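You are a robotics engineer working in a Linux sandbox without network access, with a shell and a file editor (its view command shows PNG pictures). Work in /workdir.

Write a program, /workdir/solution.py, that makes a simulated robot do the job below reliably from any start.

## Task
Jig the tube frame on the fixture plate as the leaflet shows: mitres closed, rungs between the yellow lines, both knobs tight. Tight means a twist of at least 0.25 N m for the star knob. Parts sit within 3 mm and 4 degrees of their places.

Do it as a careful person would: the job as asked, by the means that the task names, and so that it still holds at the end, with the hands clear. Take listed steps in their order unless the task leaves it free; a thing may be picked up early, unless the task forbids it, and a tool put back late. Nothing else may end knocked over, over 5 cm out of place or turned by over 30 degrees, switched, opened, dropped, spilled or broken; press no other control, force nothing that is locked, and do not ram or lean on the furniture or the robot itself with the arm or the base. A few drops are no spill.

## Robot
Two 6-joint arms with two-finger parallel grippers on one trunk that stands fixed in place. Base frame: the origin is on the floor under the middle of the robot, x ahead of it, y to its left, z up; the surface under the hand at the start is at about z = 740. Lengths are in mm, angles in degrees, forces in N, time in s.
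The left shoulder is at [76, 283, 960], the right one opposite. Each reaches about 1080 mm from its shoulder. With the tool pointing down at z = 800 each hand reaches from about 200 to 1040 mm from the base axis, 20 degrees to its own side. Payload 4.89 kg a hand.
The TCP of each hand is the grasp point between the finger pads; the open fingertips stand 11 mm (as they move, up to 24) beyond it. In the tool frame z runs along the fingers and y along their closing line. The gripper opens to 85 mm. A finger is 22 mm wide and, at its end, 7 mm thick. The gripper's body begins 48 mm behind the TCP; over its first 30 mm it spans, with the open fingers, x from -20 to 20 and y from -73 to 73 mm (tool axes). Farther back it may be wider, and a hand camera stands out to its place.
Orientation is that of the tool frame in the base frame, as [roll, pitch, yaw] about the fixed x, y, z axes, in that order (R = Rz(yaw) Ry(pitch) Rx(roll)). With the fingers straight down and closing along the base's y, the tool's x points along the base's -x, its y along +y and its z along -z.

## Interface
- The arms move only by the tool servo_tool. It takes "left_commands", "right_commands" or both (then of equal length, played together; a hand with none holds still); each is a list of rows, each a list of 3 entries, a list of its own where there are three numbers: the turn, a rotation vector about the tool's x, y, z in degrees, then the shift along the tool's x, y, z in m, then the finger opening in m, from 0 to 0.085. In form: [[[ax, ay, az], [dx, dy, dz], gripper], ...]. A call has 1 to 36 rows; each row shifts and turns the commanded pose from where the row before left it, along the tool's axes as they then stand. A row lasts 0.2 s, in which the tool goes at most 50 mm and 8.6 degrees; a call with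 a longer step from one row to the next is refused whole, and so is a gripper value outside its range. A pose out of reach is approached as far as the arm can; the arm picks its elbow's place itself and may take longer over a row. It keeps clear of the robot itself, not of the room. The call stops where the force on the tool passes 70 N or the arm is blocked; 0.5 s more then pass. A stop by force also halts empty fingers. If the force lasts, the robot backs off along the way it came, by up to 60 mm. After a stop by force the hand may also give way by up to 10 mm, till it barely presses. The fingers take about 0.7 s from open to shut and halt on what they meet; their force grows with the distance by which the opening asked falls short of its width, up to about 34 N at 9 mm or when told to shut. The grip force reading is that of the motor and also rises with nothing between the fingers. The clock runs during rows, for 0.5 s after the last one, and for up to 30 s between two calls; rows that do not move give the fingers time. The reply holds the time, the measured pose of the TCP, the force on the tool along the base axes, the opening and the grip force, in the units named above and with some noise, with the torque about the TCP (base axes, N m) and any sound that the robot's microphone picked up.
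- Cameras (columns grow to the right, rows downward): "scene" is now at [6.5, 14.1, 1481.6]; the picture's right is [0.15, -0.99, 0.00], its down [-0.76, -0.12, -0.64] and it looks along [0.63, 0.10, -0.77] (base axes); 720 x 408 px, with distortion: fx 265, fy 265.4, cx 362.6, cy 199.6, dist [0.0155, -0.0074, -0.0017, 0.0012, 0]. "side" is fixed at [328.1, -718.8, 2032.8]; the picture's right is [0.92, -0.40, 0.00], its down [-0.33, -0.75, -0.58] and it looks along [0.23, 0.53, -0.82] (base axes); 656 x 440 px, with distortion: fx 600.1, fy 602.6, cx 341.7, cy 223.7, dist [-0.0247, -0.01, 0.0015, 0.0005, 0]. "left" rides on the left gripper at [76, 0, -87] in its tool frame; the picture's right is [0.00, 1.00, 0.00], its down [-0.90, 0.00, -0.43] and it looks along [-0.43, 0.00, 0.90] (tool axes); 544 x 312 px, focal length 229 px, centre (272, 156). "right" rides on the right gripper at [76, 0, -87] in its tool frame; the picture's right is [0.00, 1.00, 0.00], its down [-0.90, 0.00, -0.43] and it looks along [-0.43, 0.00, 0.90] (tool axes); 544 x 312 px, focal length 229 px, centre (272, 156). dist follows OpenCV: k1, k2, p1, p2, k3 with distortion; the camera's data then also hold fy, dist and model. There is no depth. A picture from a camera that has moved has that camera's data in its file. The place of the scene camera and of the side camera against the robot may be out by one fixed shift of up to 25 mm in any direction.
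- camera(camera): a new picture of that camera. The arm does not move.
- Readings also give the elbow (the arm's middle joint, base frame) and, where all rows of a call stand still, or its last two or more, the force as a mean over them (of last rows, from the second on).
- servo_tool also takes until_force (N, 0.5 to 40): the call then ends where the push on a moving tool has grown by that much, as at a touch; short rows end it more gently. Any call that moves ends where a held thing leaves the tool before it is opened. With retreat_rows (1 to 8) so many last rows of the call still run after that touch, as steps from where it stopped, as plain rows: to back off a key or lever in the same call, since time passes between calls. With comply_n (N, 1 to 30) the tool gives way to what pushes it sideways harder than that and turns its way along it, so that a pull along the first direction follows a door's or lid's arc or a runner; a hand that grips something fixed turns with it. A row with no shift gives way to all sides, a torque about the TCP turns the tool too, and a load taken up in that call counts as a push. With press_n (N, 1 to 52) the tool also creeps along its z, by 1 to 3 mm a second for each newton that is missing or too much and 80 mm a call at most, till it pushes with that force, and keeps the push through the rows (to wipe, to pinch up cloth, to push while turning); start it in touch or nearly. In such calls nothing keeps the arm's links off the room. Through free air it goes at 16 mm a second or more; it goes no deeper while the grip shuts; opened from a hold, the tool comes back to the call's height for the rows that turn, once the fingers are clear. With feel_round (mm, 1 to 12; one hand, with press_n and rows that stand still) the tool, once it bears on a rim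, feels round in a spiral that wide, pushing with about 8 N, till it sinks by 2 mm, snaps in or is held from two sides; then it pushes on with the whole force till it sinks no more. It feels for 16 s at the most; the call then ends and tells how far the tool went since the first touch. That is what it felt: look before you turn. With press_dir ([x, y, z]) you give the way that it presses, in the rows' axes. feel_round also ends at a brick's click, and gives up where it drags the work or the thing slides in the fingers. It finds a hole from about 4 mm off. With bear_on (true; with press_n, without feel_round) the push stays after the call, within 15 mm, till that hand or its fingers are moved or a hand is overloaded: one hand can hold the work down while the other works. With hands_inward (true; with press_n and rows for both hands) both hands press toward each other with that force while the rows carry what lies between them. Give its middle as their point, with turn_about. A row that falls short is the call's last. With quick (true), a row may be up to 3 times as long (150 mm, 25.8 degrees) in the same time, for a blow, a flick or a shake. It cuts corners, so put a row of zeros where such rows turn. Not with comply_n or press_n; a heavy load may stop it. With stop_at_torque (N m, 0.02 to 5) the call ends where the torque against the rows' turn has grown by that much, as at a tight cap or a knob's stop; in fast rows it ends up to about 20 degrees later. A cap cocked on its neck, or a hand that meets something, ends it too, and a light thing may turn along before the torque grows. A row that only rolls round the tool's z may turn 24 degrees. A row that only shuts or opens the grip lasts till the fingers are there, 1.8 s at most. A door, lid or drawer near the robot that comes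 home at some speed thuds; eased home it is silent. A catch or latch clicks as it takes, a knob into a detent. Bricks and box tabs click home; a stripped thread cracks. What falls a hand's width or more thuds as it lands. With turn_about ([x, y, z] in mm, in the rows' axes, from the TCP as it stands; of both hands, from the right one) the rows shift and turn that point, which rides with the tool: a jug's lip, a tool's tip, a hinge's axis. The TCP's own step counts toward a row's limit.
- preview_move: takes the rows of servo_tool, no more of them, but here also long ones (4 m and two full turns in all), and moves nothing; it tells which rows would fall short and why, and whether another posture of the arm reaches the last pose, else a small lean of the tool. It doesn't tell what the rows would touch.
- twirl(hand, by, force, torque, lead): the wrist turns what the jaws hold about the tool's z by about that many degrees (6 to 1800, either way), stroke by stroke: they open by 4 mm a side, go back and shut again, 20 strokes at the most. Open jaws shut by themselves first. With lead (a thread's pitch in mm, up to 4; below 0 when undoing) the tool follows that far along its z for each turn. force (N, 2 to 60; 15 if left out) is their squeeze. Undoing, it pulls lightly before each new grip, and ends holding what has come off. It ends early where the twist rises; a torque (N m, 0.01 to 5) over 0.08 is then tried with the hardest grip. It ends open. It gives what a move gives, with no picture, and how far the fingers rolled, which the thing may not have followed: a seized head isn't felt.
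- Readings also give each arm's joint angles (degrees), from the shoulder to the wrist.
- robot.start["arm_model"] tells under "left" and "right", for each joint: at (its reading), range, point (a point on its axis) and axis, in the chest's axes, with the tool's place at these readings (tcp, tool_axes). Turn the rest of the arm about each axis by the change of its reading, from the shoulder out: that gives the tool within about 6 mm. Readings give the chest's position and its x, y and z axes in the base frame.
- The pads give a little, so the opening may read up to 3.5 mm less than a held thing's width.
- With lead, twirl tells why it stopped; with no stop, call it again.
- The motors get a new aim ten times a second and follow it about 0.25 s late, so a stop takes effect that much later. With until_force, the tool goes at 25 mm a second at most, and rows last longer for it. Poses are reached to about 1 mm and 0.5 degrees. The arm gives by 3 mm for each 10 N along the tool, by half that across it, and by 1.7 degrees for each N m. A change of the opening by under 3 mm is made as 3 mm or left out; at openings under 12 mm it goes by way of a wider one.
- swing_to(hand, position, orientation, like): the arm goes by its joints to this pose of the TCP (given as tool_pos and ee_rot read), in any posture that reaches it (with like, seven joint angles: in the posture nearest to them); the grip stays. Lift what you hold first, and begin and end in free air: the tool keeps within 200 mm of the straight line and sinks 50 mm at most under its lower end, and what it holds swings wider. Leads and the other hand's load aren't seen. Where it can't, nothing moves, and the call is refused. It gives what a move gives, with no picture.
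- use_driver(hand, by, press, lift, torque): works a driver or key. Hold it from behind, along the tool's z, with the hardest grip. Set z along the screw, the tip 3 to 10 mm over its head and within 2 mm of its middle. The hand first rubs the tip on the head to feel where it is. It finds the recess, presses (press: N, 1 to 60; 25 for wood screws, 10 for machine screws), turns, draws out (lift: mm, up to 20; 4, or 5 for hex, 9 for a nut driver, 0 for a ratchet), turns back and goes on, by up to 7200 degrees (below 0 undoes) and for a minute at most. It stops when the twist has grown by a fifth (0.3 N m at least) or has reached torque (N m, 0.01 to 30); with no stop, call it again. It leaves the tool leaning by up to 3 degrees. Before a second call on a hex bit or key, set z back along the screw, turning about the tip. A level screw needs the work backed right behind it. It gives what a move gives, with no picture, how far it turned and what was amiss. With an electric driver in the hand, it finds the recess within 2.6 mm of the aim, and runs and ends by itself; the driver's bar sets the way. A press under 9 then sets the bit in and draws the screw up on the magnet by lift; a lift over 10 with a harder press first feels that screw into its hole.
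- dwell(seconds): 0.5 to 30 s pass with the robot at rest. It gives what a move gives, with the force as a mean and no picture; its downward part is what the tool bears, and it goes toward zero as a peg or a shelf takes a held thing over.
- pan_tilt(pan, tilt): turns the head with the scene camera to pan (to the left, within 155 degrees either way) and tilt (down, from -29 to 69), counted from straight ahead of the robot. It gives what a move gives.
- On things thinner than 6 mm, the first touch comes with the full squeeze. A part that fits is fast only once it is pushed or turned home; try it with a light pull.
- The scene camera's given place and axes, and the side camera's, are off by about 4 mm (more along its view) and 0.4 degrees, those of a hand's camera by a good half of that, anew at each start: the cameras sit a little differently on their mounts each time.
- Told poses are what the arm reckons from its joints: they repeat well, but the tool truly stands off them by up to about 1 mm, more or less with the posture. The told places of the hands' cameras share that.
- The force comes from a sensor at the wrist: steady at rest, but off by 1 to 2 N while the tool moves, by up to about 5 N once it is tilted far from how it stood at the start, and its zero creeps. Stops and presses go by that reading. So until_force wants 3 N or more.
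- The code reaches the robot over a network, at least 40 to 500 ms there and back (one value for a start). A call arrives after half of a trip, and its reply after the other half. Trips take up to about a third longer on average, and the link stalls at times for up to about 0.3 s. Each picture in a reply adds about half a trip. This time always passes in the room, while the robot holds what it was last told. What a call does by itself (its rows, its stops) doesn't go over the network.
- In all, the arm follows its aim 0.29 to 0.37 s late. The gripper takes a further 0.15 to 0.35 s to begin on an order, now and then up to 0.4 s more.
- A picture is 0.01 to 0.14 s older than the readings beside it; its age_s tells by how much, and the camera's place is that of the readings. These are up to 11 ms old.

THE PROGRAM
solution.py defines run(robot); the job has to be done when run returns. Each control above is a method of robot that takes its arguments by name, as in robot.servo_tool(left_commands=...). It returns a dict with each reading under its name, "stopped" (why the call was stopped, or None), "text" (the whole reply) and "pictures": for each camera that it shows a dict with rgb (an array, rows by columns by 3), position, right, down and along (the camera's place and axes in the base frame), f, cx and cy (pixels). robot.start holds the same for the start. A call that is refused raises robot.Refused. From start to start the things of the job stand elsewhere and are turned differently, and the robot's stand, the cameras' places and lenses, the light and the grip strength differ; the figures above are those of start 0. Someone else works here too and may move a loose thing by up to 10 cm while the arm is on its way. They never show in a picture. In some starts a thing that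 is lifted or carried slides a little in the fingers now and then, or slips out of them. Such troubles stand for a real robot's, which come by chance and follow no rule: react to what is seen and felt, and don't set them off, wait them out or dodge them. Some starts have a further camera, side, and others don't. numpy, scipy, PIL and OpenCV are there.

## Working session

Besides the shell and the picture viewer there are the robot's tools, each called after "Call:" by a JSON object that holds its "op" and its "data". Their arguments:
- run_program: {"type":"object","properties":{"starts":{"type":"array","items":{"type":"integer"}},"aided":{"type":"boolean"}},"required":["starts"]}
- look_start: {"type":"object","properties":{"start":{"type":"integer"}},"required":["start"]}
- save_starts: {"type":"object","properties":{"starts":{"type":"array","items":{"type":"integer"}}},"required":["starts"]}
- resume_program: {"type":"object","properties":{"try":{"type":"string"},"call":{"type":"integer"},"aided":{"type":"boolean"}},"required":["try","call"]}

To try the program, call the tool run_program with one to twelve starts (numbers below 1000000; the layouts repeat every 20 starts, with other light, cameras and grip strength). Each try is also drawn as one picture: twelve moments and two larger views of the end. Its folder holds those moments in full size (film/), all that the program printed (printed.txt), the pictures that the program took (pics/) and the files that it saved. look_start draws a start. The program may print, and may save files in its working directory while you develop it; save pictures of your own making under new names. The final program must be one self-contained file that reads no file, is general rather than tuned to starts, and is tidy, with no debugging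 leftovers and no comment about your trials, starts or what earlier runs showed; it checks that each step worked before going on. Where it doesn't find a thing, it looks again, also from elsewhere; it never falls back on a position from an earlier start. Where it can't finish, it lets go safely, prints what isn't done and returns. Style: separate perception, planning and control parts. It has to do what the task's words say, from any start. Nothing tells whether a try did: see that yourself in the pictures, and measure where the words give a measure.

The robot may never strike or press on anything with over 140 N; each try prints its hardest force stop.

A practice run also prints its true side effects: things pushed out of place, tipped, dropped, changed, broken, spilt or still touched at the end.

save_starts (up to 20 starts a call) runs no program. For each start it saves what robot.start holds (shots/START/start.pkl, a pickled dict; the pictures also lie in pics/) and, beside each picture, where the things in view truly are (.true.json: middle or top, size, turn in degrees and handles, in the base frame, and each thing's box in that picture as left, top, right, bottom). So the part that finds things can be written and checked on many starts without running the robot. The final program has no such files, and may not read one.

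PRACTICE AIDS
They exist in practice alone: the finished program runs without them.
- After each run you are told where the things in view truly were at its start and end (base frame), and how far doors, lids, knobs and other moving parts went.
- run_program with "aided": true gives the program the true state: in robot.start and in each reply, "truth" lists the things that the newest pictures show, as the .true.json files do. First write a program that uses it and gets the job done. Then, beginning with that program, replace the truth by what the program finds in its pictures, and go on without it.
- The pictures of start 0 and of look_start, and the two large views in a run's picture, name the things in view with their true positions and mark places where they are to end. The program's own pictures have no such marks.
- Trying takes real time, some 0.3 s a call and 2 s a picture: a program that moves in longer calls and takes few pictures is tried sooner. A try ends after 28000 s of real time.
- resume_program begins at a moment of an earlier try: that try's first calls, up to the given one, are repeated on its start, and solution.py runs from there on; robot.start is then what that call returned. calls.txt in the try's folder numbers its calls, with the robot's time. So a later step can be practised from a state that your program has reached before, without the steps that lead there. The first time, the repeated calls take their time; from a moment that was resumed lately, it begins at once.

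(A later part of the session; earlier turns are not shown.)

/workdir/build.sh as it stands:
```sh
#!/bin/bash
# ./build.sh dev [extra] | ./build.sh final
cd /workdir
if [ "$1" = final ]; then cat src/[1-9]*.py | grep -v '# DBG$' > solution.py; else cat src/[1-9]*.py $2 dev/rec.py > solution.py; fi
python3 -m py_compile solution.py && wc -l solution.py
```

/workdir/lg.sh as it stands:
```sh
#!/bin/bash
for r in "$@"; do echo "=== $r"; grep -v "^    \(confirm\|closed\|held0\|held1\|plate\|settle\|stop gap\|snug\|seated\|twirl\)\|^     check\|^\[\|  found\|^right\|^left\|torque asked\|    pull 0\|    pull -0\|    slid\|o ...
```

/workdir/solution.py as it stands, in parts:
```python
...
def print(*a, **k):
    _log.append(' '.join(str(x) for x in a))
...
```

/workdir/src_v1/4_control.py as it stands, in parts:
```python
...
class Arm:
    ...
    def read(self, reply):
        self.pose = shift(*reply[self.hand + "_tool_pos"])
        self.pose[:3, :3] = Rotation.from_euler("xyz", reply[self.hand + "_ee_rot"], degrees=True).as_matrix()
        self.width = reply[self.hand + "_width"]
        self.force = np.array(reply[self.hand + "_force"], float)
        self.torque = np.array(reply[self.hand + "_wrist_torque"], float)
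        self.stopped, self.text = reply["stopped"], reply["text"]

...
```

View /workdir/pics/a.png

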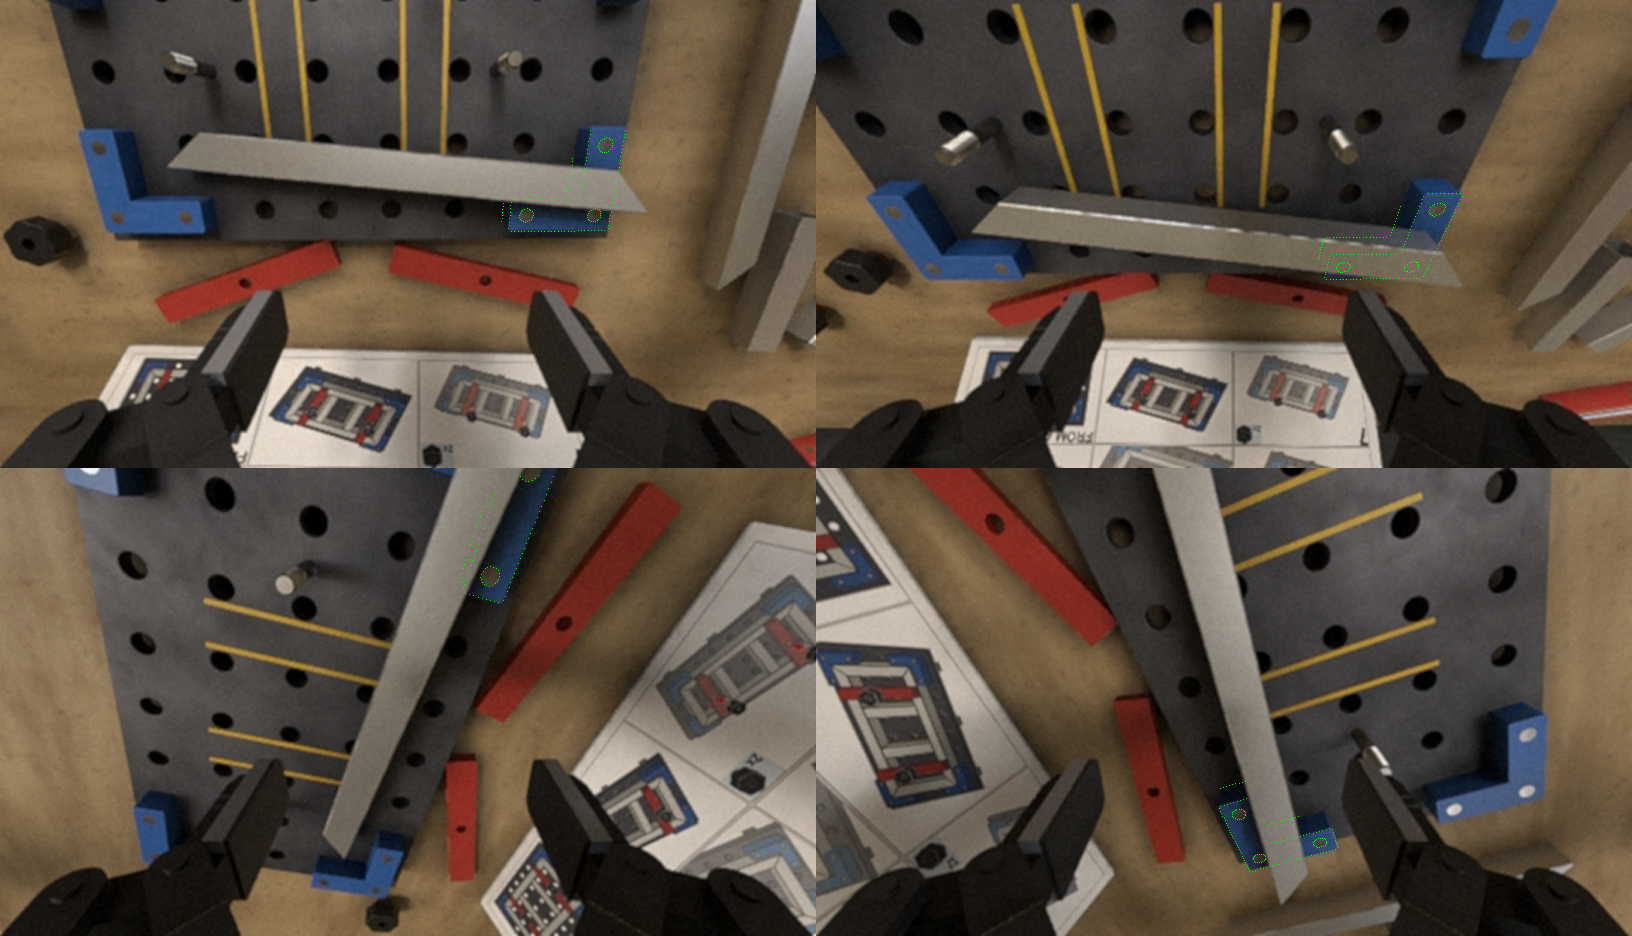

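```bash
cd /workdir && ls pics | grep -i leaf; ./build.sh dev
```

```text
2033 solution.py
```

Call:
{"op": "run_program", "data": {"starts": [130,131,132,133,134,135,136,137,138,139], "aided": true}}

```text
start 130: the program ran to its end; ended at 1009 s after 320 calls; force stops 0; side effects: none; picture: runs/039_start130/film.png
truly, at the start (base frame, mm): corner stop middle [662.0, -158.0, 756.0], turned -102.0 degrees; corner stop middle [553.0, -175.0, 756.0], turned -100.0 degrees; corner stop middle [761.0, -174.0, 756.0], turned 90.0 degrees; corner stop middle [704.0, -320.0, 756.0], turned 85.0 degrees; long mitred tube middle [786.0, 361.0, 752.0], turned 0.0 degrees; short mitred tube middle [663.0, 453.0, 752.0], turned -177.0 degrees; square-cut rung middle [888.0, 470.0, 752.0], turned -5.0 degrees; red clamp bar middle [896.0, 199.0, 746.0], turned -90.0 degrees; long mitred tube middle [765.0, 407.0, 752.0], turned 0.0 degrees; short mitred tube middle [613.0, 553.0, 752.0], turned 19.0 degrees; square-cut rung middle [895.0, 565.0, 752.0], turned 21.0 degrees; red clamp bar middle [891.0, 7.0, 746.0], turned -88.0 degrees; star knob middle [881.0, -187.0, 753.0], turned -59.0 degrees; star knob middle [964.0, -288.0, 753.0], turned -69.0 degrees
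truly, at the end (base frame, mm): corner stop middle [800.0, 250.0, 766.0], turned 0.0 degrees; corner stop middle [800.0, -50.0, 766.0], turned -90.0 degrees; corner stop middle [650.0, 250.0, 766.0], turned 90.0 degrees; corner stop middle [650.0, -50.0, 766.0], turned -180.0 degrees; long mitred tube middle [801.0, 100.0, 774.0], turned 90.0 degrees; short mitred tube middle [725.0, 248.0, 774.0], turned -180.0 degrees; square-cut rung middle [725.0, 49.0, 774.0], turned 0.0 degrees; red clamp bar middle [725.0, -1.0, 793.0], turned 0.0 degrees; long mitred tube middle [649.0, 100.0, 774.0], turned -90.0 degrees; short mitred tube middle [725.0, -49.0, 774.0], turned 0.0 degrees; square-cut rung middle [726.0, 149.0, 774.0], turned 0.0 degrees; red clamp bar middle [725.0, 199.0, 793.0], turned 0.0 degrees; star knob middle [725.0, 0.0, 812.0], turned -105.0 degrees; star knob middle [725.0, 200.0, 812.0], turned -106.0 degrees

start 131: the program ran to its end; ended at 1051 s after 312 calls; force stops 0; side effects: none; picture: runs/039_start131/film.png
truly, at the start (base frame, mm): corner stop middle [419.0, -115.0, 756.0], turned -155.0 degrees; corner stop middle [912.0, -230.0, 756.0], turned -35.0 degrees; corner stop middle [925.0, -373.0, 756.0], turned -151.0 degrees; corner stop middle [584.0, -301.0, 756.0], turned 45.0 degrees; long mitred tube middle [698.0, 301.0, 752.0], turned 1.0 degrees; short mitred tube middle [581.0, 421.0, 752.0], turned -3.0 degrees; square-cut rung middle [807.0, 418.0, 752.0], turned 9.0 degrees; red clamp bar middle [867.0, 126.0, 746.0], turned -89.0 degrees; long mitred tube middle [779.0, 357.0, 752.0], turned -2.0 degrees; short mitred tube middle [541.0, 500.0, 752.0], turned 4.0 degrees; square-cut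 rung middle [882.0, 488.0, 752.0], turned 4.0 degrees; red clamp bar middle [838.0, -76.0, 746.0], turned -89.0 degrees; star knob middle [749.0, -276.0, 753.0], turned -2.0 degrees; star knob middle [824.0, -307.0, 753.0], turned -91.0 degrees; tube frame leaflet middle [1008.0, 55.0, 873.0], turned -94.0 degrees
truly, at the end (base frame, mm): corner stop middle [600.0, -100.0, 766.0], turned -180.0 degrees; corner stop middle [750.0, 200.0, 766.0], turned 0.0 degrees; corner stop middle [600.0, 200.0, 766.0], turned 90.0 degrees; corner stop middle [750.0, -100.0, 766.0], turned -90.0 degrees; long mitred tube middle [751.0, 50.0, 774.0], turned 90.0 degrees; short mitred tube middle [675.0, -99.0, 774.0], turned 0.0 degrees; square-cut rung middle [676.0, 0.0, 774.0], turned 0.0 degrees; red clamp bar middle [674.0, -49.0, 793.0], turned 0.0 degrees; long mitred tube middle [599.0, 50.0, 774.0], turned -90.0 degrees; short mitred tube middle [675.0, 199.0, 774.0], turned 180.0 degrees; square-cut rung middle [674.0, 101.0, 774.0], turned 0.0 degrees; red clamp bar middle [675.0, 151.0, 793.0], turned -180.0 degrees; star knob middle [675.0, 150.0, 812.0], turned 19.0 degrees; star knob middle [675.0, -50.0, 812.0], turned -102.0 degrees

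start 132: the program ran to its end; ended at 1053 s after 339 calls; force stops 0; side effects: none; picture: runs/039_start132/film.png
truly, at the start (base frame, mm): corner stop middle [517.0, -178.0, 756.0], turned 160.0 degrees; corner stop middle [513.0, -431.0, 756.0], turned 175.0 degrees; corner stop middle [634.0, -310.0, 756.0], turned -4.0 degrees; corner stop middle [632.0, -431.0, 756.0], turned 12.0 degrees; long mitred tube middle [750.0, 211.0, 752.0], turned 1.0 degrees; short mitred tube middle [663.0, 316.0, 752.0], turned -9.0 degrees; square-cut rung middle [896.0, 307.0, 752.0], turned 0.0 degrees; red clamp bar middle [917.0, 11.0, 746.0], turned -91.0 degrees; long mitred tube middle [770.0, 262.0, 752.0], turned 0.0 degrees; short mitred tube middle [630.0, 381.0, 752.0], turned -2.0 degrees; square-cut rung middle [896.0, 405.0, 752.0], turned 30.0 degrees; red clamp bar middle [903.0, -195.0, 746.0], turned -99.0 degrees; star knob middle [745.0, -394.0, 753.0], turned 39.0 degrees; star knob middle [1017.0, -410.0, 753.0], turned -19.0 degrees
truly, at the end (base frame, mm): corner stop middle [800.0, -200.0, 766.0], turned -90.0 degrees; corner stop middle [650.0, -200.0, 766.0], turned -180.0 degrees; corner stop middle [800.0, 101.0, 766.0], turned 0.0 degrees; corner stop middle [650.0, 101.0, 766.0], turned 90.0 degrees; long mitred tube middle [801.0, -50.0, 774.0], turned 90.0 degrees; short mitred tube middle [725.0, -198.0, 774.0], turned 0.0 degrees; square-cut rung middle [725.0, 1.0, 774.0], turned 0.0 degrees; red clamp bar middle [726.0, 51.0, 793.0], turned 0.0 degrees; long mitred tube middle [649.0, -49.0, 774.0], turned -90.0 degrees; short mitred tube middle [725.0, 99.0, 774.0], turned 180.0 degrees; square-cut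 rung middle [724.0, -99.0, 774.0], turned 0.0 degrees; red clamp bar middle [724.0, -149.0, 793.0], turned 180.0 degrees; star knob middle [725.0, -150.0, 812.0], turned 17.0 degrees; star knob middle [725.0, 50.0, 812.0], turned -44.0 degrees

start 133: the program ran to its end; ended at 961 s after 311 calls; force stops 0; side effects: none; picture: runs/039_start133/film.png
truly, at the start (base frame, mm): corner stop middle [526.0, -317.0, 756.0], turned 67.0 degrees; corner stop middle [597.0, -468.0, 756.0], turned -108.0 degrees; corner stop middle [669.0, -279.0, 756.0], turned -105.0 degrees; corner stop middle [924.0, -364.0, 756.0], turned 43.0 degrees; long mitred tube middle [732.0, 251.0, 752.0], turned 0.0 degrees; short mitred tube middle [579.0, 362.0, 752.0], turned 1.0 degrees; square-cut rung middle [758.0, 351.0, 752.0], turned -10.0 degrees; red clamp bar middle [873.0, 84.0, 746.0], turned -97.0 degrees; long mitred tube middle [748.0, 298.0, 752.0], turned 0.0 degrees; short mitred tube middle [619.0, 412.0, 752.0], turned 1.0 degrees; square-cut rung middle [918.0, 421.0, 752.0], turned -34.0 degrees; red clamp bar middle [877.0, -162.0, 746.0], turned 96.0 degrees; star knob middle [762.0, -287.0, 753.0], turned -99.0 degrees; star knob middle [748.0, -402.0, 753.0], turned 155.0 degrees
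truly, at the end (base frame, mm): corner stop middle [600.0, 151.0, 766.0], turned 90.0 degrees; corner stop middle [750.0, -150.0, 766.0], turned -90.0 degrees; corner stop middle [600.0, -150.0, 766.0], turned -180.0 degrees; corner stop middle [750.0, 150.0, 766.0], turned 0.0 degrees; long mitred tube middle [599.0, 1.0, 774.0], turned -90.0 degrees; short mitred tube middle [674.0, -148.0, 774.0], turned 0.0 degrees; square-cut rung middle [676.0, -50.0, 774.0], turned 0.0 degrees; red clamp bar middle [675.0, 100.0, 793.0], turned 0.0 degrees; long mitred tube middle [751.0, -1.0, 774.0], turned 90.0 degrees; short mitred tube middle [676.0, 149.0, 774.0], turned 180.0 degrees; square-cut rung middle [674.0, 50.0, 774.0], turned 180.0 degrees; red clamp bar middle [676.0, -99.0, 793.0], turned 0.0 degrees; star knob middle [675.0, -100.0, 812.0], turned -103.0 degrees; star knob middle [675.0, 100.0, 812.0], turned 138.0 degrees

start 134: the program ran to its end; ended at 1000 s after 309 calls; force stops 0; side effects: none; picture: runs/039_start134/film.png
truly, at the start (base frame, mm): corner stop middle [858.0, -392.0, 756.0], turned -10.0 degrees; corner stop middle [532.0, -363.0, 756.0], turned -44.0 degrees; corner stop middle [910.0, -248.0, 756.0], turned 160.0 degrees; corner stop middle [679.0, -359.0, 756.0], turned -86.0 degrees; long mitred tube middle [724.0, 361.0, 752.0], turned 1.0 degrees; short mitred tube middle [624.0, 474.0, 752.0], turned 1.0 degrees; square-cut rung middle [823.0, 464.0, 752.0], turned -3.0 degrees; red clamp bar middle [851.0, 242.0, 746.0], turned -106.0 degrees; long mitred tube middle [649.0, 412.0, 752.0], turned -2.0 degrees; short mitred tube middle [583.0, 555.0, 752.0], turned -7.0 degrees; square-cut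 rung middle [842.0, 531.0, 752.0], turned 13.0 degrees; red clamp bar middle [842.0, -13.0, 746.0], turned -80.0 degrees; star knob middle [746.0, -203.0, 753.0], turned 10.0 degrees; star knob middle [777.0, -308.0, 753.0], turned -83.0 degrees
truly, at the end (base frame, mm): corner stop middle [750.0, 250.0, 766.0], turned 0.0 degrees; corner stop middle [600.0, 250.0, 766.0], turned 90.0 degrees; corner stop middle [600.0, -50.0, 766.0], turned -180.0 degrees; corner stop middle [750.0, -50.0, 766.0], turned -90.0 degrees; long mitred tube middle [751.0, 100.0, 774.0], turned 90.0 degrees; short mitred tube middle [674.0, -49.0, 774.0], turned 0.0 degrees; square-cut rung middle [675.0, 50.0, 774.0], turned 0.0 degrees; red clamp bar middle [675.0, 0.0, 793.0], turned -180.0 degrees; long mitred tube middle [599.0, 100.0, 774.0], turned -90.0 degrees; short mitred tube middle [675.0, 249.0, 774.0], turned 180.0 degrees; square-cut rung middle [675.0, 150.0, 774.0], turned 0.0 degrees; red clamp bar middle [675.0, 199.0, 793.0], turned 180.0 degrees; star knob middle [675.0, 200.0, 812.0], turned 14.0 degrees; star knob middle [675.0, 0.0, 812.0], turned -101.0 degrees

start 135: the program ran to its end; ended at 1295 s after 421 calls; force stops 0; side effects: none; picture: runs/039_start135/film.png
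truly, at the start (base frame, mm): corner stop middle [724.0, -225.0, 756.0], turned 90.0 degrees; corner stop middle [527.0, -264.0, 756.0], turned -24.0 degrees; corner stop middle [997.0, -226.0, 756.0], turned 87.0 degrees; corner stop middle [744.0, -370.0, 756.0], turned -5.0 degrees; long mitred tube middle [769.0, 284.0, 752.0], turned -2.0 degrees; short mitred tube middle [700.0, 420.0, 752.0], turned -7.0 degrees; square-cut rung middle [890.0, 413.0, 752.0], turned -11.0 degrees; red clamp bar middle [1096.0, 388.0, 746.0], turned -99.0 degrees; long mitred tube middle [788.0, 348.0, 752.0], turned 4.0 degrees; short mitred tube middle [647.0, 504.0, 752.0], turned 17.0 degrees; square-cut rung middle [835.0, 495.0, 752.0], turned 0.0 degrees; red clamp bar middle [947.0, -67.0, 746.0], turned 71.0 degrees; star knob middle [912.0, -224.0, 753.0], turned -103.0 degrees; star knob middle [855.0, -336.0, 753.0], turned -23.0 degrees
truly, at the end (base frame, mm): corner stop middle [700.0, -100.0, 766.0], turned -180.0 degrees; corner stop middle [850.0, -100.0, 766.0], turned -90.0 degrees; corner stop middle [850.0, 200.0, 766.0], turned 0.0 degrees; corner stop middle [700.0, 200.0, 766.0], turned 90.0 degrees; long mitred tube middle [699.0, 50.0, 774.0], turned -90.0 degrees; short mitred tube middle [774.0, -99.0, 774.0], turned 1.0 degrees; square-cut rung middle [776.0, 100.0, 774.0], turned 0.0 degrees; red clamp bar middle [775.0, 149.0, 793.0], turned -180.0 degrees; long mitred tube middle [851.0, 50.0, 774.0], turned 90.0 degrees; short mitred tube middle [775.0, 198.0, 774.0], turned -180.0 degrees; square-cut rung middle [775.0, 0.0, 774.0], turned 0.0 degrees; red clamp bar middle [776.0, -50.0, 793.0], turned 0.0 degrees; star knob middle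 [775.0, 150.0, 812.0], turned -97.0 degrees; star knob middle [775.0, -50.0, 812.0], turned -104.0 degrees

start 136: the program ran to its end; ended at 1110 s after 402 calls; force stops 0; side effects: none; picture: runs/039_start136/film.png
truly, at the start (base frame, mm): corner stop middle [552.0, -338.0, 756.0], turned -112.0 degrees; corner stop middle [671.0, -382.0, 756.0], turned -121.0 degrees; corner stop middle [809.0, -258.0, 756.0], turned -114.0 degrees; corner stop middle [819.0, -429.0, 756.0], turned 127.0 degrees; long mitred tube middle [808.0, 245.0, 752.0], turned 6.0 degrees; short mitred tube middle [705.0, 368.0, 752.0], turned 3.0 degrees; square-cut rung middle [946.0, 374.0, 752.0], turned -5.0 degrees; red clamp bar middle [952.0, 89.0, 746.0], turned -98.0 degrees; long mitred tube middle [803.0, 308.0, 752.0], turned -1.0 degrees; short mitred tube middle [685.0, 428.0, 752.0], turned 2.0 degrees; square-cut rung middle [888.0, 440.0, 752.0], turned 1.0 degrees; red clamp bar middle [948.0, -120.0, 746.0], turned -82.0 degrees; star knob middle [951.0, -268.0, 753.0], turned 15.0 degrees; star knob middle [1051.0, -268.0, 753.0], turned 71.0 degrees
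truly, at the end (base frame, mm): corner stop middle [850.0, 150.0, 766.0], turned 0.0 degrees; corner stop middle [700.0, 150.0, 766.0], turned 90.0 degrees; corner stop middle [850.0, -150.0, 766.0], turned -90.0 degrees; corner stop middle [700.0, -150.0, 766.0], turned -180.0 degrees; long mitred tube middle [699.0, 1.0, 774.0], turned -90.0 degrees; short mitred tube middle [774.0, -148.0, 774.0], turned 0.0 degrees; square-cut rung middle [776.0, 50.0, 774.0], turned 0.0 degrees; red clamp bar middle [774.0, 100.0, 793.0], turned 0.0 degrees; long mitred tube middle [851.0, 0.0, 774.0], turned 90.0 degrees; short mitred tube middle [775.0, 149.0, 774.0], turned 180.0 degrees; square-cut rung middle [774.0, -50.0, 774.0], turned 0.0 degrees; red clamp bar middle [775.0, -100.0, 793.0], turned -180.0 degrees; star knob middle [775.0, -100.0, 812.0], turned -46.0 degrees; star knob middle [775.0, 100.0, 812.0], turned 72.0 degrees

start 137: the program ran to its end; ended at 968 s after 309 calls; force stops 0; side effects: none; picture: runs/039_start137/film.png
truly, at the start (base frame, mm): corner stop middle [716.0, -478.0, 756.0], turned -71.0 degrees; corner stop middle [531.0, -339.0, 756.0], turned -145.0 degrees; corner stop middle [685.0, -295.0, 756.0], turned -51.0 degrees; corner stop middle [974.0, -329.0, 756.0], turned -155.0 degrees; long mitred tube middle [733.0, 242.0, 752.0], turned -4.0 degrees; short mitred tube middle [604.0, 370.0, 752.0], turned -6.0 degrees; square-cut rung middle [845.0, 360.0, 752.0], turned -3.0 degrees; red clamp bar middle [842.0, 106.0, 746.0], turned -104.0 degrees; long mitred tube middle [684.0, 311.0, 752.0], turned 1.0 degrees; short mitred tube middle [626.0, 431.0, 752.0], turned 4.0 degrees; square-cut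 rung middle [852.0, 440.0, 752.0], turned -31.0 degrees; red clamp bar middle [844.0, -105.0, 746.0], turned -71.0 degrees; star knob middle [801.0, -266.0, 753.0], turned -113.0 degrees; star knob middle [865.0, -368.0, 753.0], turned -86.0 degrees
truly, at the end (base frame, mm): corner stop middle [750.0, -150.0, 766.0], turned -90.0 degrees; corner stop middle [600.0, -150.0, 766.0], turned -180.0 degrees; corner stop middle [600.0, 150.0, 766.0], turned 90.0 degrees; corner stop middle [750.0, 150.0, 766.0], turned 0.0 degrees; long mitred tube middle [751.0, 0.0, 774.0], turned 90.0 degrees; short mitred tube middle [676.0, 149.0, 774.0], turned -180.0 degrees; square-cut rung middle [675.0, -50.0, 774.0], turned 0.0 degrees; red clamp bar middle [676.0, 100.0, 793.0], turned -180.0 degrees; long mitred tube middle [599.0, 1.0, 774.0], turned -90.0 degrees; short mitred tube middle [675.0, -149.0, 774.0], turned 0.0 degrees; square-cut rung middle [674.0, 50.0, 774.0], turned 0.0 degrees; red clamp bar middle [676.0, -100.0, 793.0], turned 0.0 degrees; star knob middle [675.0, -100.0, 812.0], turned -153.0 degrees; star knob middle [675.0, 100.0, 812.0], turned -103.0 degrees

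start 138: the program ran to its end; ended at 1077 s after 350 calls; force stops 0; side effects: none; picture: runs/039_start138/film.png
truly, at the start (base frame, mm): corner stop middle [480.0, -199.0, 756.0], turned 72.0 degrees; corner stop middle [552.0, -498.0, 756.0], turned -156.0 degrees; corner stop middle [715.0, -259.0, 756.0], turned 19.0 degrees; corner stop middle [677.0, -461.0, 756.0], turned 50.0 degrees; long mitred tube middle [688.0, 247.0, 752.0], turned 4.0 degrees; short mitred tube middle [640.0, 377.0, 752.0], turned 0.0 degrees; square-cut rung middle [812.0, 376.0, 752.0], turned 1.0 degrees; red clamp bar middle [853.0, 86.0, 746.0], turned -91.0 degrees; long mitred tube middle [691.0, 311.0, 752.0], turned 3.0 degrees; short mitred tube middle [635.0, 470.0, 752.0], turned 15.0 degrees; square-cut rung middle [826.0, 446.0, 752.0], turned -10.0 degrees; red clamp bar middle [855.0, -151.0, 746.0], turned 100.0 degrees; star knob middle [835.0, -281.0, 753.0], turned -84.0 degrees; star knob middle [840.0, -365.0, 753.0], turned -160.0 degrees
truly, at the end (base frame, mm): corner stop middle [600.0, -150.0, 766.0], turned -180.0 degrees; corner stop middle [750.0, -150.0, 766.0], turned -90.0 degrees; corner stop middle [750.0, 150.0, 766.0], turned 0.0 degrees; corner stop middle [600.0, 150.0, 766.0], turned 90.0 degrees; long mitred tube middle [599.0, -1.0, 774.0], turned -90.0 degrees; short mitred tube middle [675.0, 149.0, 774.0], turned 180.0 degrees; square-cut rung middle [676.0, -51.0, 774.0], turned 0.0 degrees; red clamp bar middle [675.0, 100.0, 793.0], turned 0.0 degrees; long mitred tube middle [751.0, 0.0, 774.0], turned 90.0 degrees; short mitred tube middle [675.0, -149.0, 774.0], turned 0.0 degrees; square-cut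 rung middle [675.0, 49.0, 774.0], turned 0.0 degrees; red clamp bar middle [676.0, -100.0, 793.0], turned -180.0 degrees; star knob middle [675.0, 100.0, 812.0], turned -108.0 degrees; star knob middle [675.0, -100.0, 812.0], turned -165.0 degrees

start 139: the program ran to its end; ended at 1111 s after 329 calls; force stops 0; side effects: none; picture: runs/039_start139/film.png
truly, at the start (base frame, mm): corner stop middle [564.0, -326.0, 756.0], turned -63.0 degrees; corner stop middle [1009.0, -388.0, 756.0], turned -88.0 degrees; corner stop middle [932.0, -485.0, 756.0], turned 96.0 degrees; corner stop middle [725.0, -365.0, 756.0], turned 107.0 degrees; long mitred tube middle [692.0, 199.0, 752.0], turned 4.0 degrees; short mitred tube middle [690.0, 314.0, 752.0], turned 0.0 degrees; square-cut rung middle [872.0, 314.0, 752.0], turned 0.0 degrees; red clamp bar middle [898.0, 61.0, 746.0], turned -87.0 degrees; long mitred tube middle [779.0, 266.0, 752.0], turned 2.0 degrees; short mitred tube middle [695.0, 422.0, 752.0], turned -161.0 degrees; square-cut rung middle [905.0, 405.0, 752.0], turned 19.0 degrees; red clamp bar middle [891.0, -130.0, 746.0], turned -87.0 degrees; star knob middle [843.0, -290.0, 753.0], turned -66.0 degrees; star knob middle [923.0, -389.0, 753.0], turned -83.0 degrees
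truly, at the end (base frame, mm): corner stop middle [650.0, 100.0, 766.0], turned 90.0 degrees; corner stop middle [800.0, 100.0, 766.0], turned 0.0 degrees; corner stop middle [800.0, -200.0, 766.0], turned -90.0 degrees; corner stop middle [650.0, -200.0, 766.0], turned -180.0 degrees; long mitred tube middle [801.0, -51.0, 774.0], turned 90.0 degrees; short mitred tube middle [725.0, 99.0, 774.0], turned 180.0 degrees; square-cut rung middle [726.0, -100.0, 774.0], turned 0.0 degrees; red clamp bar middle [725.0, 49.0, 793.0], turned 0.0 degrees; long mitred tube middle [649.0, -50.0, 774.0], turned -90.0 degrees; short mitred tube middle [725.0, -199.0, 774.0], turned 0.0 degrees; square-cut rung middle [725.0, 0.0, 774.0], turned 0.0 degrees; red clamp bar middle [724.0, -150.0, 793.0], turned -180.0 degrees; star knob middle [725.0, -150.0, 812.0], turned -166.0 degrees; star knob middle [725.0, 50.0, 812.0], turned -109.0 degrees
```

```bash
cd /workdir && cat dev/t21.py; for r in runs/039*; do echo "== $r"; grep "Looking again\|Stopped\|Not done\|jigged\|While\|On the way" $r/log.txt | cut -c1-170; done; python3 dev/t21.py $(ls runs | grep ^039)
```

```text
# final offsets of the seated parts, from the last review.  t21.py runs...
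from t7 import *
import io,contextlib
for run in sys.argv[1:]:
    D=load(run); n=max(k for k,s in D['states'].items() if 'review' in s); st=D['states'][n]; b=bench_from(st); V,T=views_of(D,n)
    for v in V: tie_to_plate(b,v)
    out=[]
    for place in PLACES[4:12]:
        p=next(p for p in b.parts if p.place is place); f=fit_known(b,p,V)
        e=apply(inverse(b.plate)@f.pose,p.shape.middle)-apply(place.pose,p.shape.middle)
        out.append('%5.1f,%4.1f'%(e[0],e[1]))
    print(run[4:].ljust(9),' |'.join(out),flush=True)
== runs/039_start130
The frame is jigged and both knobs are tight.
== runs/039_start131
The frame is jigged and both knobs are tight.
== runs/039_start132
The frame is jigged and both knobs are tight.
== runs/039_start133
The frame is jigged and both knobs are tight.
== runs/039_start134
The frame is jigged and both knobs are tight.
== runs/039_start135
Looking again, as the grip missed.
Looking again, as there is no free way.
Looking again, as the star knob needs a new grip.
The frame is jigged and both knobs are tight.
== runs/039_start136
Looking again, as the grip missed.
The frame is jigged and both knobs are tight.
== runs/039_start137
The frame is jigged and both knobs are tight.
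== runs/039_start138
Looking again, as the grip missed.
Looking again, as the corner stop has left the fingers.
The frame is jigged and both knobs are tight.
== runs/039_start139
Looking again, as the fingers met something.
The frame is jigged and both knobs are tight.
start130    0.9,-0.8 | -1.0, 0.4 |  0.0, 0.4 |  0.0,-1.2 |  0.0,-1.0 |  0.0,-1.0 |  0.4,-0.5 |  0.2,-0.5
start131    0.9,-0.9 | -0.9, 1.2 |  0.0, 1.2 |  0.0,-1.1 | -0.0,-0.1 | -0.0, 0.5 | -0.5, 0.5 |  0.6, 0.8
start132    0.6,-1.0 | -0.9, 1.0 |  0.0, 1.6 | -0.0,-0.7 | -0.0, 0.9 | -0.0, 0.9 | -0.7, 0.5 |  0.8, 0.4
start133    0.6,-1.4 | -0.9, 0.6 |  0.0, 1.5 | -0.0,-1.5 |  0.0,-0.0 | -0.0, 0.0 |  0.7, 0.8 |  0.3, 0.0
start134    1.0,-1.1 | -1.1, 0.5 |  0.0, 0.6 | -0.0,-1.0 |  0.0,-0.3 |  0.0, 0.5 |  0.7, 0.2 | -0.3,-0.6
start135    0.8,-0.0 | -0.9, 0.5 | -0.0, 0.9 |  0.0,-1.2 | -0.0, 0.4 | -0.0, 0.2 |  0.8,-0.0 | -0.1,-0.4
start136    0.7,-1.0 | -0.8, 1.6 | -0.0, 1.5 | -0.0,-0.9 | -0.0, 0.2 | -0.0,-0.2 | -0.5, 0.2 | -0.7,-0.2
start137    0.3,-0.8 | -0.9, 0.9 | -0.0, 1.5 |  0.0,-0.7 | -0.0,-0.0 | -0.0,-0.3 |  1.0,-0.2 |  1.0, 0.3
start138    0.5, 0.4 | -0.9,-0.7 | -0.0, 0.8 | -0.0,-1.0 |  0.0,-1.0 | -0.0,-1.3 |  0.9, 0.4 |  0.1,-0.3
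start139    0.7,-0.8 | -0.9, 0.2 |  0.0, 1.0 | -0.0,-1.1 | -0.0,-0.3 | -0.0, 0.4 | -0.7,-0.3 | -0.1,-0.6
```

```bash
cd /workdir && ./lg.sh 039_start135 | cut -c1-200 | head -60; grep -n -B8 -A3 "no free way\|needs a new grip" runs/039_start135/log.txt | cut -c1-200
```

```text
=== 039_start135
Looking again, as the grip missed.
       true short mitred tube [700.0, 420.0, 752.0] -7.0 0
       true short mitred tube [686.0, 588.0, 752.0] 16.0 0
Looking again, as there is no free way.
       true short mitred tube [686.0, 588.0, 752.0] 16.0 0
Looking again, as the star knob needs a new grip.
       true star knob [561.0, -1.0, 753.0] -61.0 0
The frame is jigged and both knobs are tight.
rss 370 cpu 54
91-    settle by [ 0.7  -0.09  2.28] [-0.22 -0.09  0.11]
92-    settle by [-0.4   1.01  0.68] [-0.22 -0.19  0.11]
93-    settle by [-1.4  -0.09 -0.32] [-0.22 -0.19  0.11]
94-    settle [ 0.6  -0.19 -0.32] [-0.22 -0.19  0.11]
95-    stop gap 0.0 [ 0.32 -0.59  0.   -0.22 -0.19 -0.11] [ 0.  -0.2  0.8] [ 0.03  0.1  -0.02]
96-    snug [ 0.3  -1.28  0.91 -0.12 -0.09 -0.11] [ 0.9 -1.4 -1. ] [ 0.06 -0.03  0.04]
97-    seated [ 0.01 -1.53  0.28] s0.98 w0.00 n116
98-[183] left short tube: left direct cost 2.8 [685. 589. 752.]
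99:Looking again, as there is no free way.
100-  TROUBLE 183 ('short tube', array([685., 589., 752.]))
101-     check rung [833. 496. 752.] [ 0.16 -0.06 -0.01  0.   -0.   -0.12] s0.96 w0.96 n371
102-     check rung [888. 413. 752.] [ 0.12 -1.1  -0.01 -0.    0.    0.8 ] s0.97 w0.94 n92
--
184-    settle [ 0.49 -0.29 -0.19] [ 0.13 -0.13  0.23]
185-    stop gap 12.6 [-0.17  0.26 12.59  0.13  0.13 -0.23] [ 0.7 -1.   0.1] [-0.05  0.01 -0.03]
186-    held1 [ 0.84  1.07  0.95  0.04  0.55 -0.36] s0.90 w1.00 n50 w39.2 [ 0.1 -0.1  0.5] [0.01 0.   0.  ]
187-    plate [-1.55  0.49 -0.19  0.05  0.05  0.15] s0.98 w1.00 n324
188-    settle by [ 0.23 -0.35 -0.68] [ 0.2  -0.14 -0.25]
189-    settle [ 0.33 -0.25  0.22] [ 0.2  -0.14 -0.25]
190-    stop gap 12.8 [ 0.01  0.42 12.78  0.02  0.25  0.25] [ 0.1 -0.6  0.6] [ 0.03  0.   -0.01]
191-    held1 [-1.63  1.24  3.06  0.2   6.17 -1.89] s1.00 w1.00 n54 w39.2 [-0.1  0.1 -0.1] [-0.02 -0.02 -0.01]
192:Looking again, as the star knob needs a new grip.
193-  TROUBLE 328 ('star knob', array([775., -50., 832.]))
194-     check short tube [775. -99. 774.] [-0.    0.22  0.    0.   -0.    0.11] s1.00 w0.00 n263
195-     check rung [775.   1. 774.] [-0.   -0.02 -0.02 -0.    0.    0.02] s1.00 w0.00 n369
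```

```bash
cd /workdir && sed -n 98,116p runs/039_start135/log.txt | cut -c1-200; sed -n 166,192p runs/039_start135/log.txt | cut -c1-200; grep -h "stop gap" runs/03[4-9]*/log.txt | awk '$3>7 && $3<15 {print $3}' | sort -n | uniq -c | tr '\n' ' '
```

```text
[183] left short tube: left direct cost 2.8 [685. 589. 752.]
Looking again, as there is no free way.
  TROUBLE 183 ('short tube', array([685., 589., 752.]))
     check rung [833. 496. 752.] [ 0.16 -0.06 -0.01  0.   -0.   -0.12] s0.96 w0.96 n371
     check rung [888. 413. 752.] [ 0.12 -1.1  -0.01 -0.    0.    0.8 ] s0.97 w0.94 n92
  found short tube [(array([685., 589.]), 0.97)]
       true short mitred tube [686.0, 588.0, 752.0] 16.0 0
[192] left short tube: left direct cost 4.8 [685. 589. 752.]
    confirm [-0.43 -0.03 -0.1 ] s0.95 w1.00 n146
    closed w24.9 [ 0.1 -0.8  0.6] [ 0.06 -0.01  0.  ] [-0.35 -0.19 -0.36 -0.   -0.1  -0.21]
    held0 [ 0.86 -0.08  0.13  0.01 -0.29  0.32] s0.90 w1.00 n118
    held1 [ 1.49  0.49  0.47  0.   -0.01  0.21] s0.76 w1.00 n118 w24.9 [ 0.7 -0.6 -0.3] [0.08 0.09 0.01]
    plate [-0.13  0.08  0.26 -0.03  0.03 -0.01] s0.99 w1.00 n387
    settle [0.08 0.19 0.07] [ 0.07 -0.16 -0.05]
    stop gap 0.0 [ 0.14 -0.09  0.03 -0.07 -0.04  0.05] [ 0.3 -0.2  0.1] [ 0.   -0.09  0.  ]
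    snug [-0.09 -1.16  0.64  0.03  0.16 -0.05] [ 0.   0.9 -1.2] [ 0.07 -0.02 -0.06]
    seated [ 0.01 -1.36  0.23] s1.00 w0.00 n116
[208] right rung: left direct cost 0.1 [834. 496. 752.]
    confirm [ 0.15 -0.01 -0.17] s0.96 w1.00 n116
    closed w26.0 [-0.6 -0.3  0.1] [-0.11  0.04 -0.02] [-1.09 -0.47  0.02  0.1  -0.2  -0.02]
    held0 [ 1.1   0.42  0.42 -0.02  0.11 -0.02] s1.00 w1.00 n149
    held1 [ 1.11  0.6   0.37 -0.04  0.34  0.16] s1.00 w1.00 n149 w26.0 [-0.2 -0.6 -1. ] [ 0.06 -0.02 -0.01]
    plate [-0.19  0.11  0.01 -0.02  0.02 -0.02] s0.98 w1.00 n264
    settle by [ 0.09  0.28 -0.89] [-0.16  0.39 -0.21]
    settle by [0.19 0.28 0.61] [-0.06 -0.11 -0.2 ]
    settle [-0.01  0.28 -0.59] [-0.06 -0.11 -0.2 ]
    stop gap -0.1 [-0.23 -0.25 -0.13  0.06  0.21  0.2 ] [0.5 0.  0.7] [-0.03  0.02  0.  ]
    seated [ 0.3  -0.48  0.41] s0.93 w1.00 n174
[306] right star knob: right direct cost 0.0 [ 853. -334.  753.]
    confirm [-0.66 -0.29 -0.68] s1.00 w1.00 n46
    closed w39.2 [0.3 0.2 0.5] [-0.03  0.02 -0.01] [ 0.46 -0.32 -0.23 -0.3  -0.2   0.26]
    held0 [-0.32  0.51 -0.14 -0.05  0.25 -0.66] s0.94 w1.00 n52
    held1 [-0.25  0.66 -0.05 -0.01  0.2   0.13] s1.00 w1.00 n52 w39.2 [-0.1  0.3 -0.2] [-0.05 -0.03 -0.01]
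    plate [-1.66  0.23 -0.1   0.05  0.05  0.15] s0.97 w1.00 n326
    settle by [0.39 0.71 1.61] [ 0.1  -0.26  0.23]
    settle by [ 0.39  0.21 -0.09] [ 0.44 -0.06  0.23]
    settle by [ 1.79 -1.69 -1.09] [-0.49 -0.26  0.23]
    settle [ 0.49 -0.29 -0.19] [ 0.13 -0.13  0.23]
    stop gap 12.6 [-0.17  0.26 12.59  0.13  0.13 -0.23] [ 0.7 -1.   0.1] [-0.05  0.01 -0.03]
    held1 [ 0.84  1.07  0.95  0.04  0.55 -0.36] s0.90 w1.00 n50 w39.2 [ 0.1 -0.1  0.5] [0.01 0.   0.  ]
    plate [-1.55  0.49 -0.19  0.05  0.05  0.15] s0.98 w1.00 n324
    settle by [ 0.23 -0.35 -0.68] [ 0.2  -0.14 -0.25]
    settle [ 0.33 -0.25  0.22] [ 0.2  -0.14 -0.25]
    stop gap 12.8 [ 0.01  0.42 12.78  0.02  0.25  0.25] [ 0.1 -0.6  0.6] [ 0.03  0.   -0.01]
    held1 [-1.63  1.24  3.06  0.2   6.17 -1.89] s1.00 w1.00 n54 w39.2 [-0.1  0.1 -0.1] [-0.02 -0.02 -0.01]
Looking again, as the star knob needs a new grip.
      1 7.1       1 7.9       1 8.4       1 8.5       4 8.7       4 8.8       2 8.9       6 9.0      11 9.1       9 9.2       5 9.3      10 9.4       7 9.5       4 9.6       6 9.7       1 9.8       1 9.9       3 10.2       1 10.3       1 10.4       1 11.8       1 12.6       1 12.8       1 13.4 
```

```bash
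cd /workdir && ./build.sh final && awk 'length>120 {print FILENAME": "FNR}' solution.py; grep -n "DBG\|VERBOSE\|LAST\|truth\|open(\|pickle\|TODO" solution.py; grep -n "print(" solution.py; python3 -m pyflakes solution.py 2>&1 | head; python3 - <<'E'
import ast,re
src=open('solution.py').read(); t=ast.parse(src)
names=[n.name for n in ast.walk(t) if isinstance(n,(ast.FunctionDef,ast.ClassDef))]+[x.id for n in t.body if isinstance(n,ast.Assign) for tg in n.targets for x in ast.walk(tg) if isinstance(x,ast.Name)]
print('used once:',[n for n in set(names) if len(re.findall(r'\b'+n+r'\b',src))<2])
attrs={n.attr for n in ast.walk(t) if isinstance(n,ast.Attribute) and isinstance(n.ctx,ast.Store)}
print('stored only:',[a for a in attrs if not any(isinstance(n,ast.Attribute) and n.attr==a and isinstance(n.ctx,ast.Load) for n in ast.walk(t))])
for f in ast.walk(t):
    if isinstance(f,ast.FunctionDef):
        st={n.id for n in ast.walk(f) if isinstance(n,ast.Name) and isinstance(n.ctx,ast.Store)}|{a.arg for a in f.args.args}
        ld={n.id for n in ast.walk(f) if isinstance(n,ast.Name) and isinstance(n.ctx,ast.Load)}
        if st-ld-{'_','self'}: print(f.name,st-ld)
E
```

```text
1916 solution.py
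746:def footprint(shape, pose):
774:        if top.mean(footprint(shape, pose)) < 0.4:
777:        covered = top.mean(footprint(shape, fit.pose)) > 0.45
780:            top.erase(footprint(shape, fit.pose))
1646:                print(f"On the way to a viewpoint: {trouble}.")
1839:            print(f"While setting it down: {trouble}.")
1892:                print(f"Looking again, as {trouble}.")
1903:                print(f"While withdrawing: {trouble}.")
1911:        print(f"Stopped, as {reason}.")
1913:        print(f"Stopped by an unforeseen error: {error!r}")
1916:    print("Not done: " + ", ".join(undone) if undone else "The frame is jigged and both knobs are tight.")
python3.13: No module named pyflakes
used once: ['run', '__add__']
stored only: []
```

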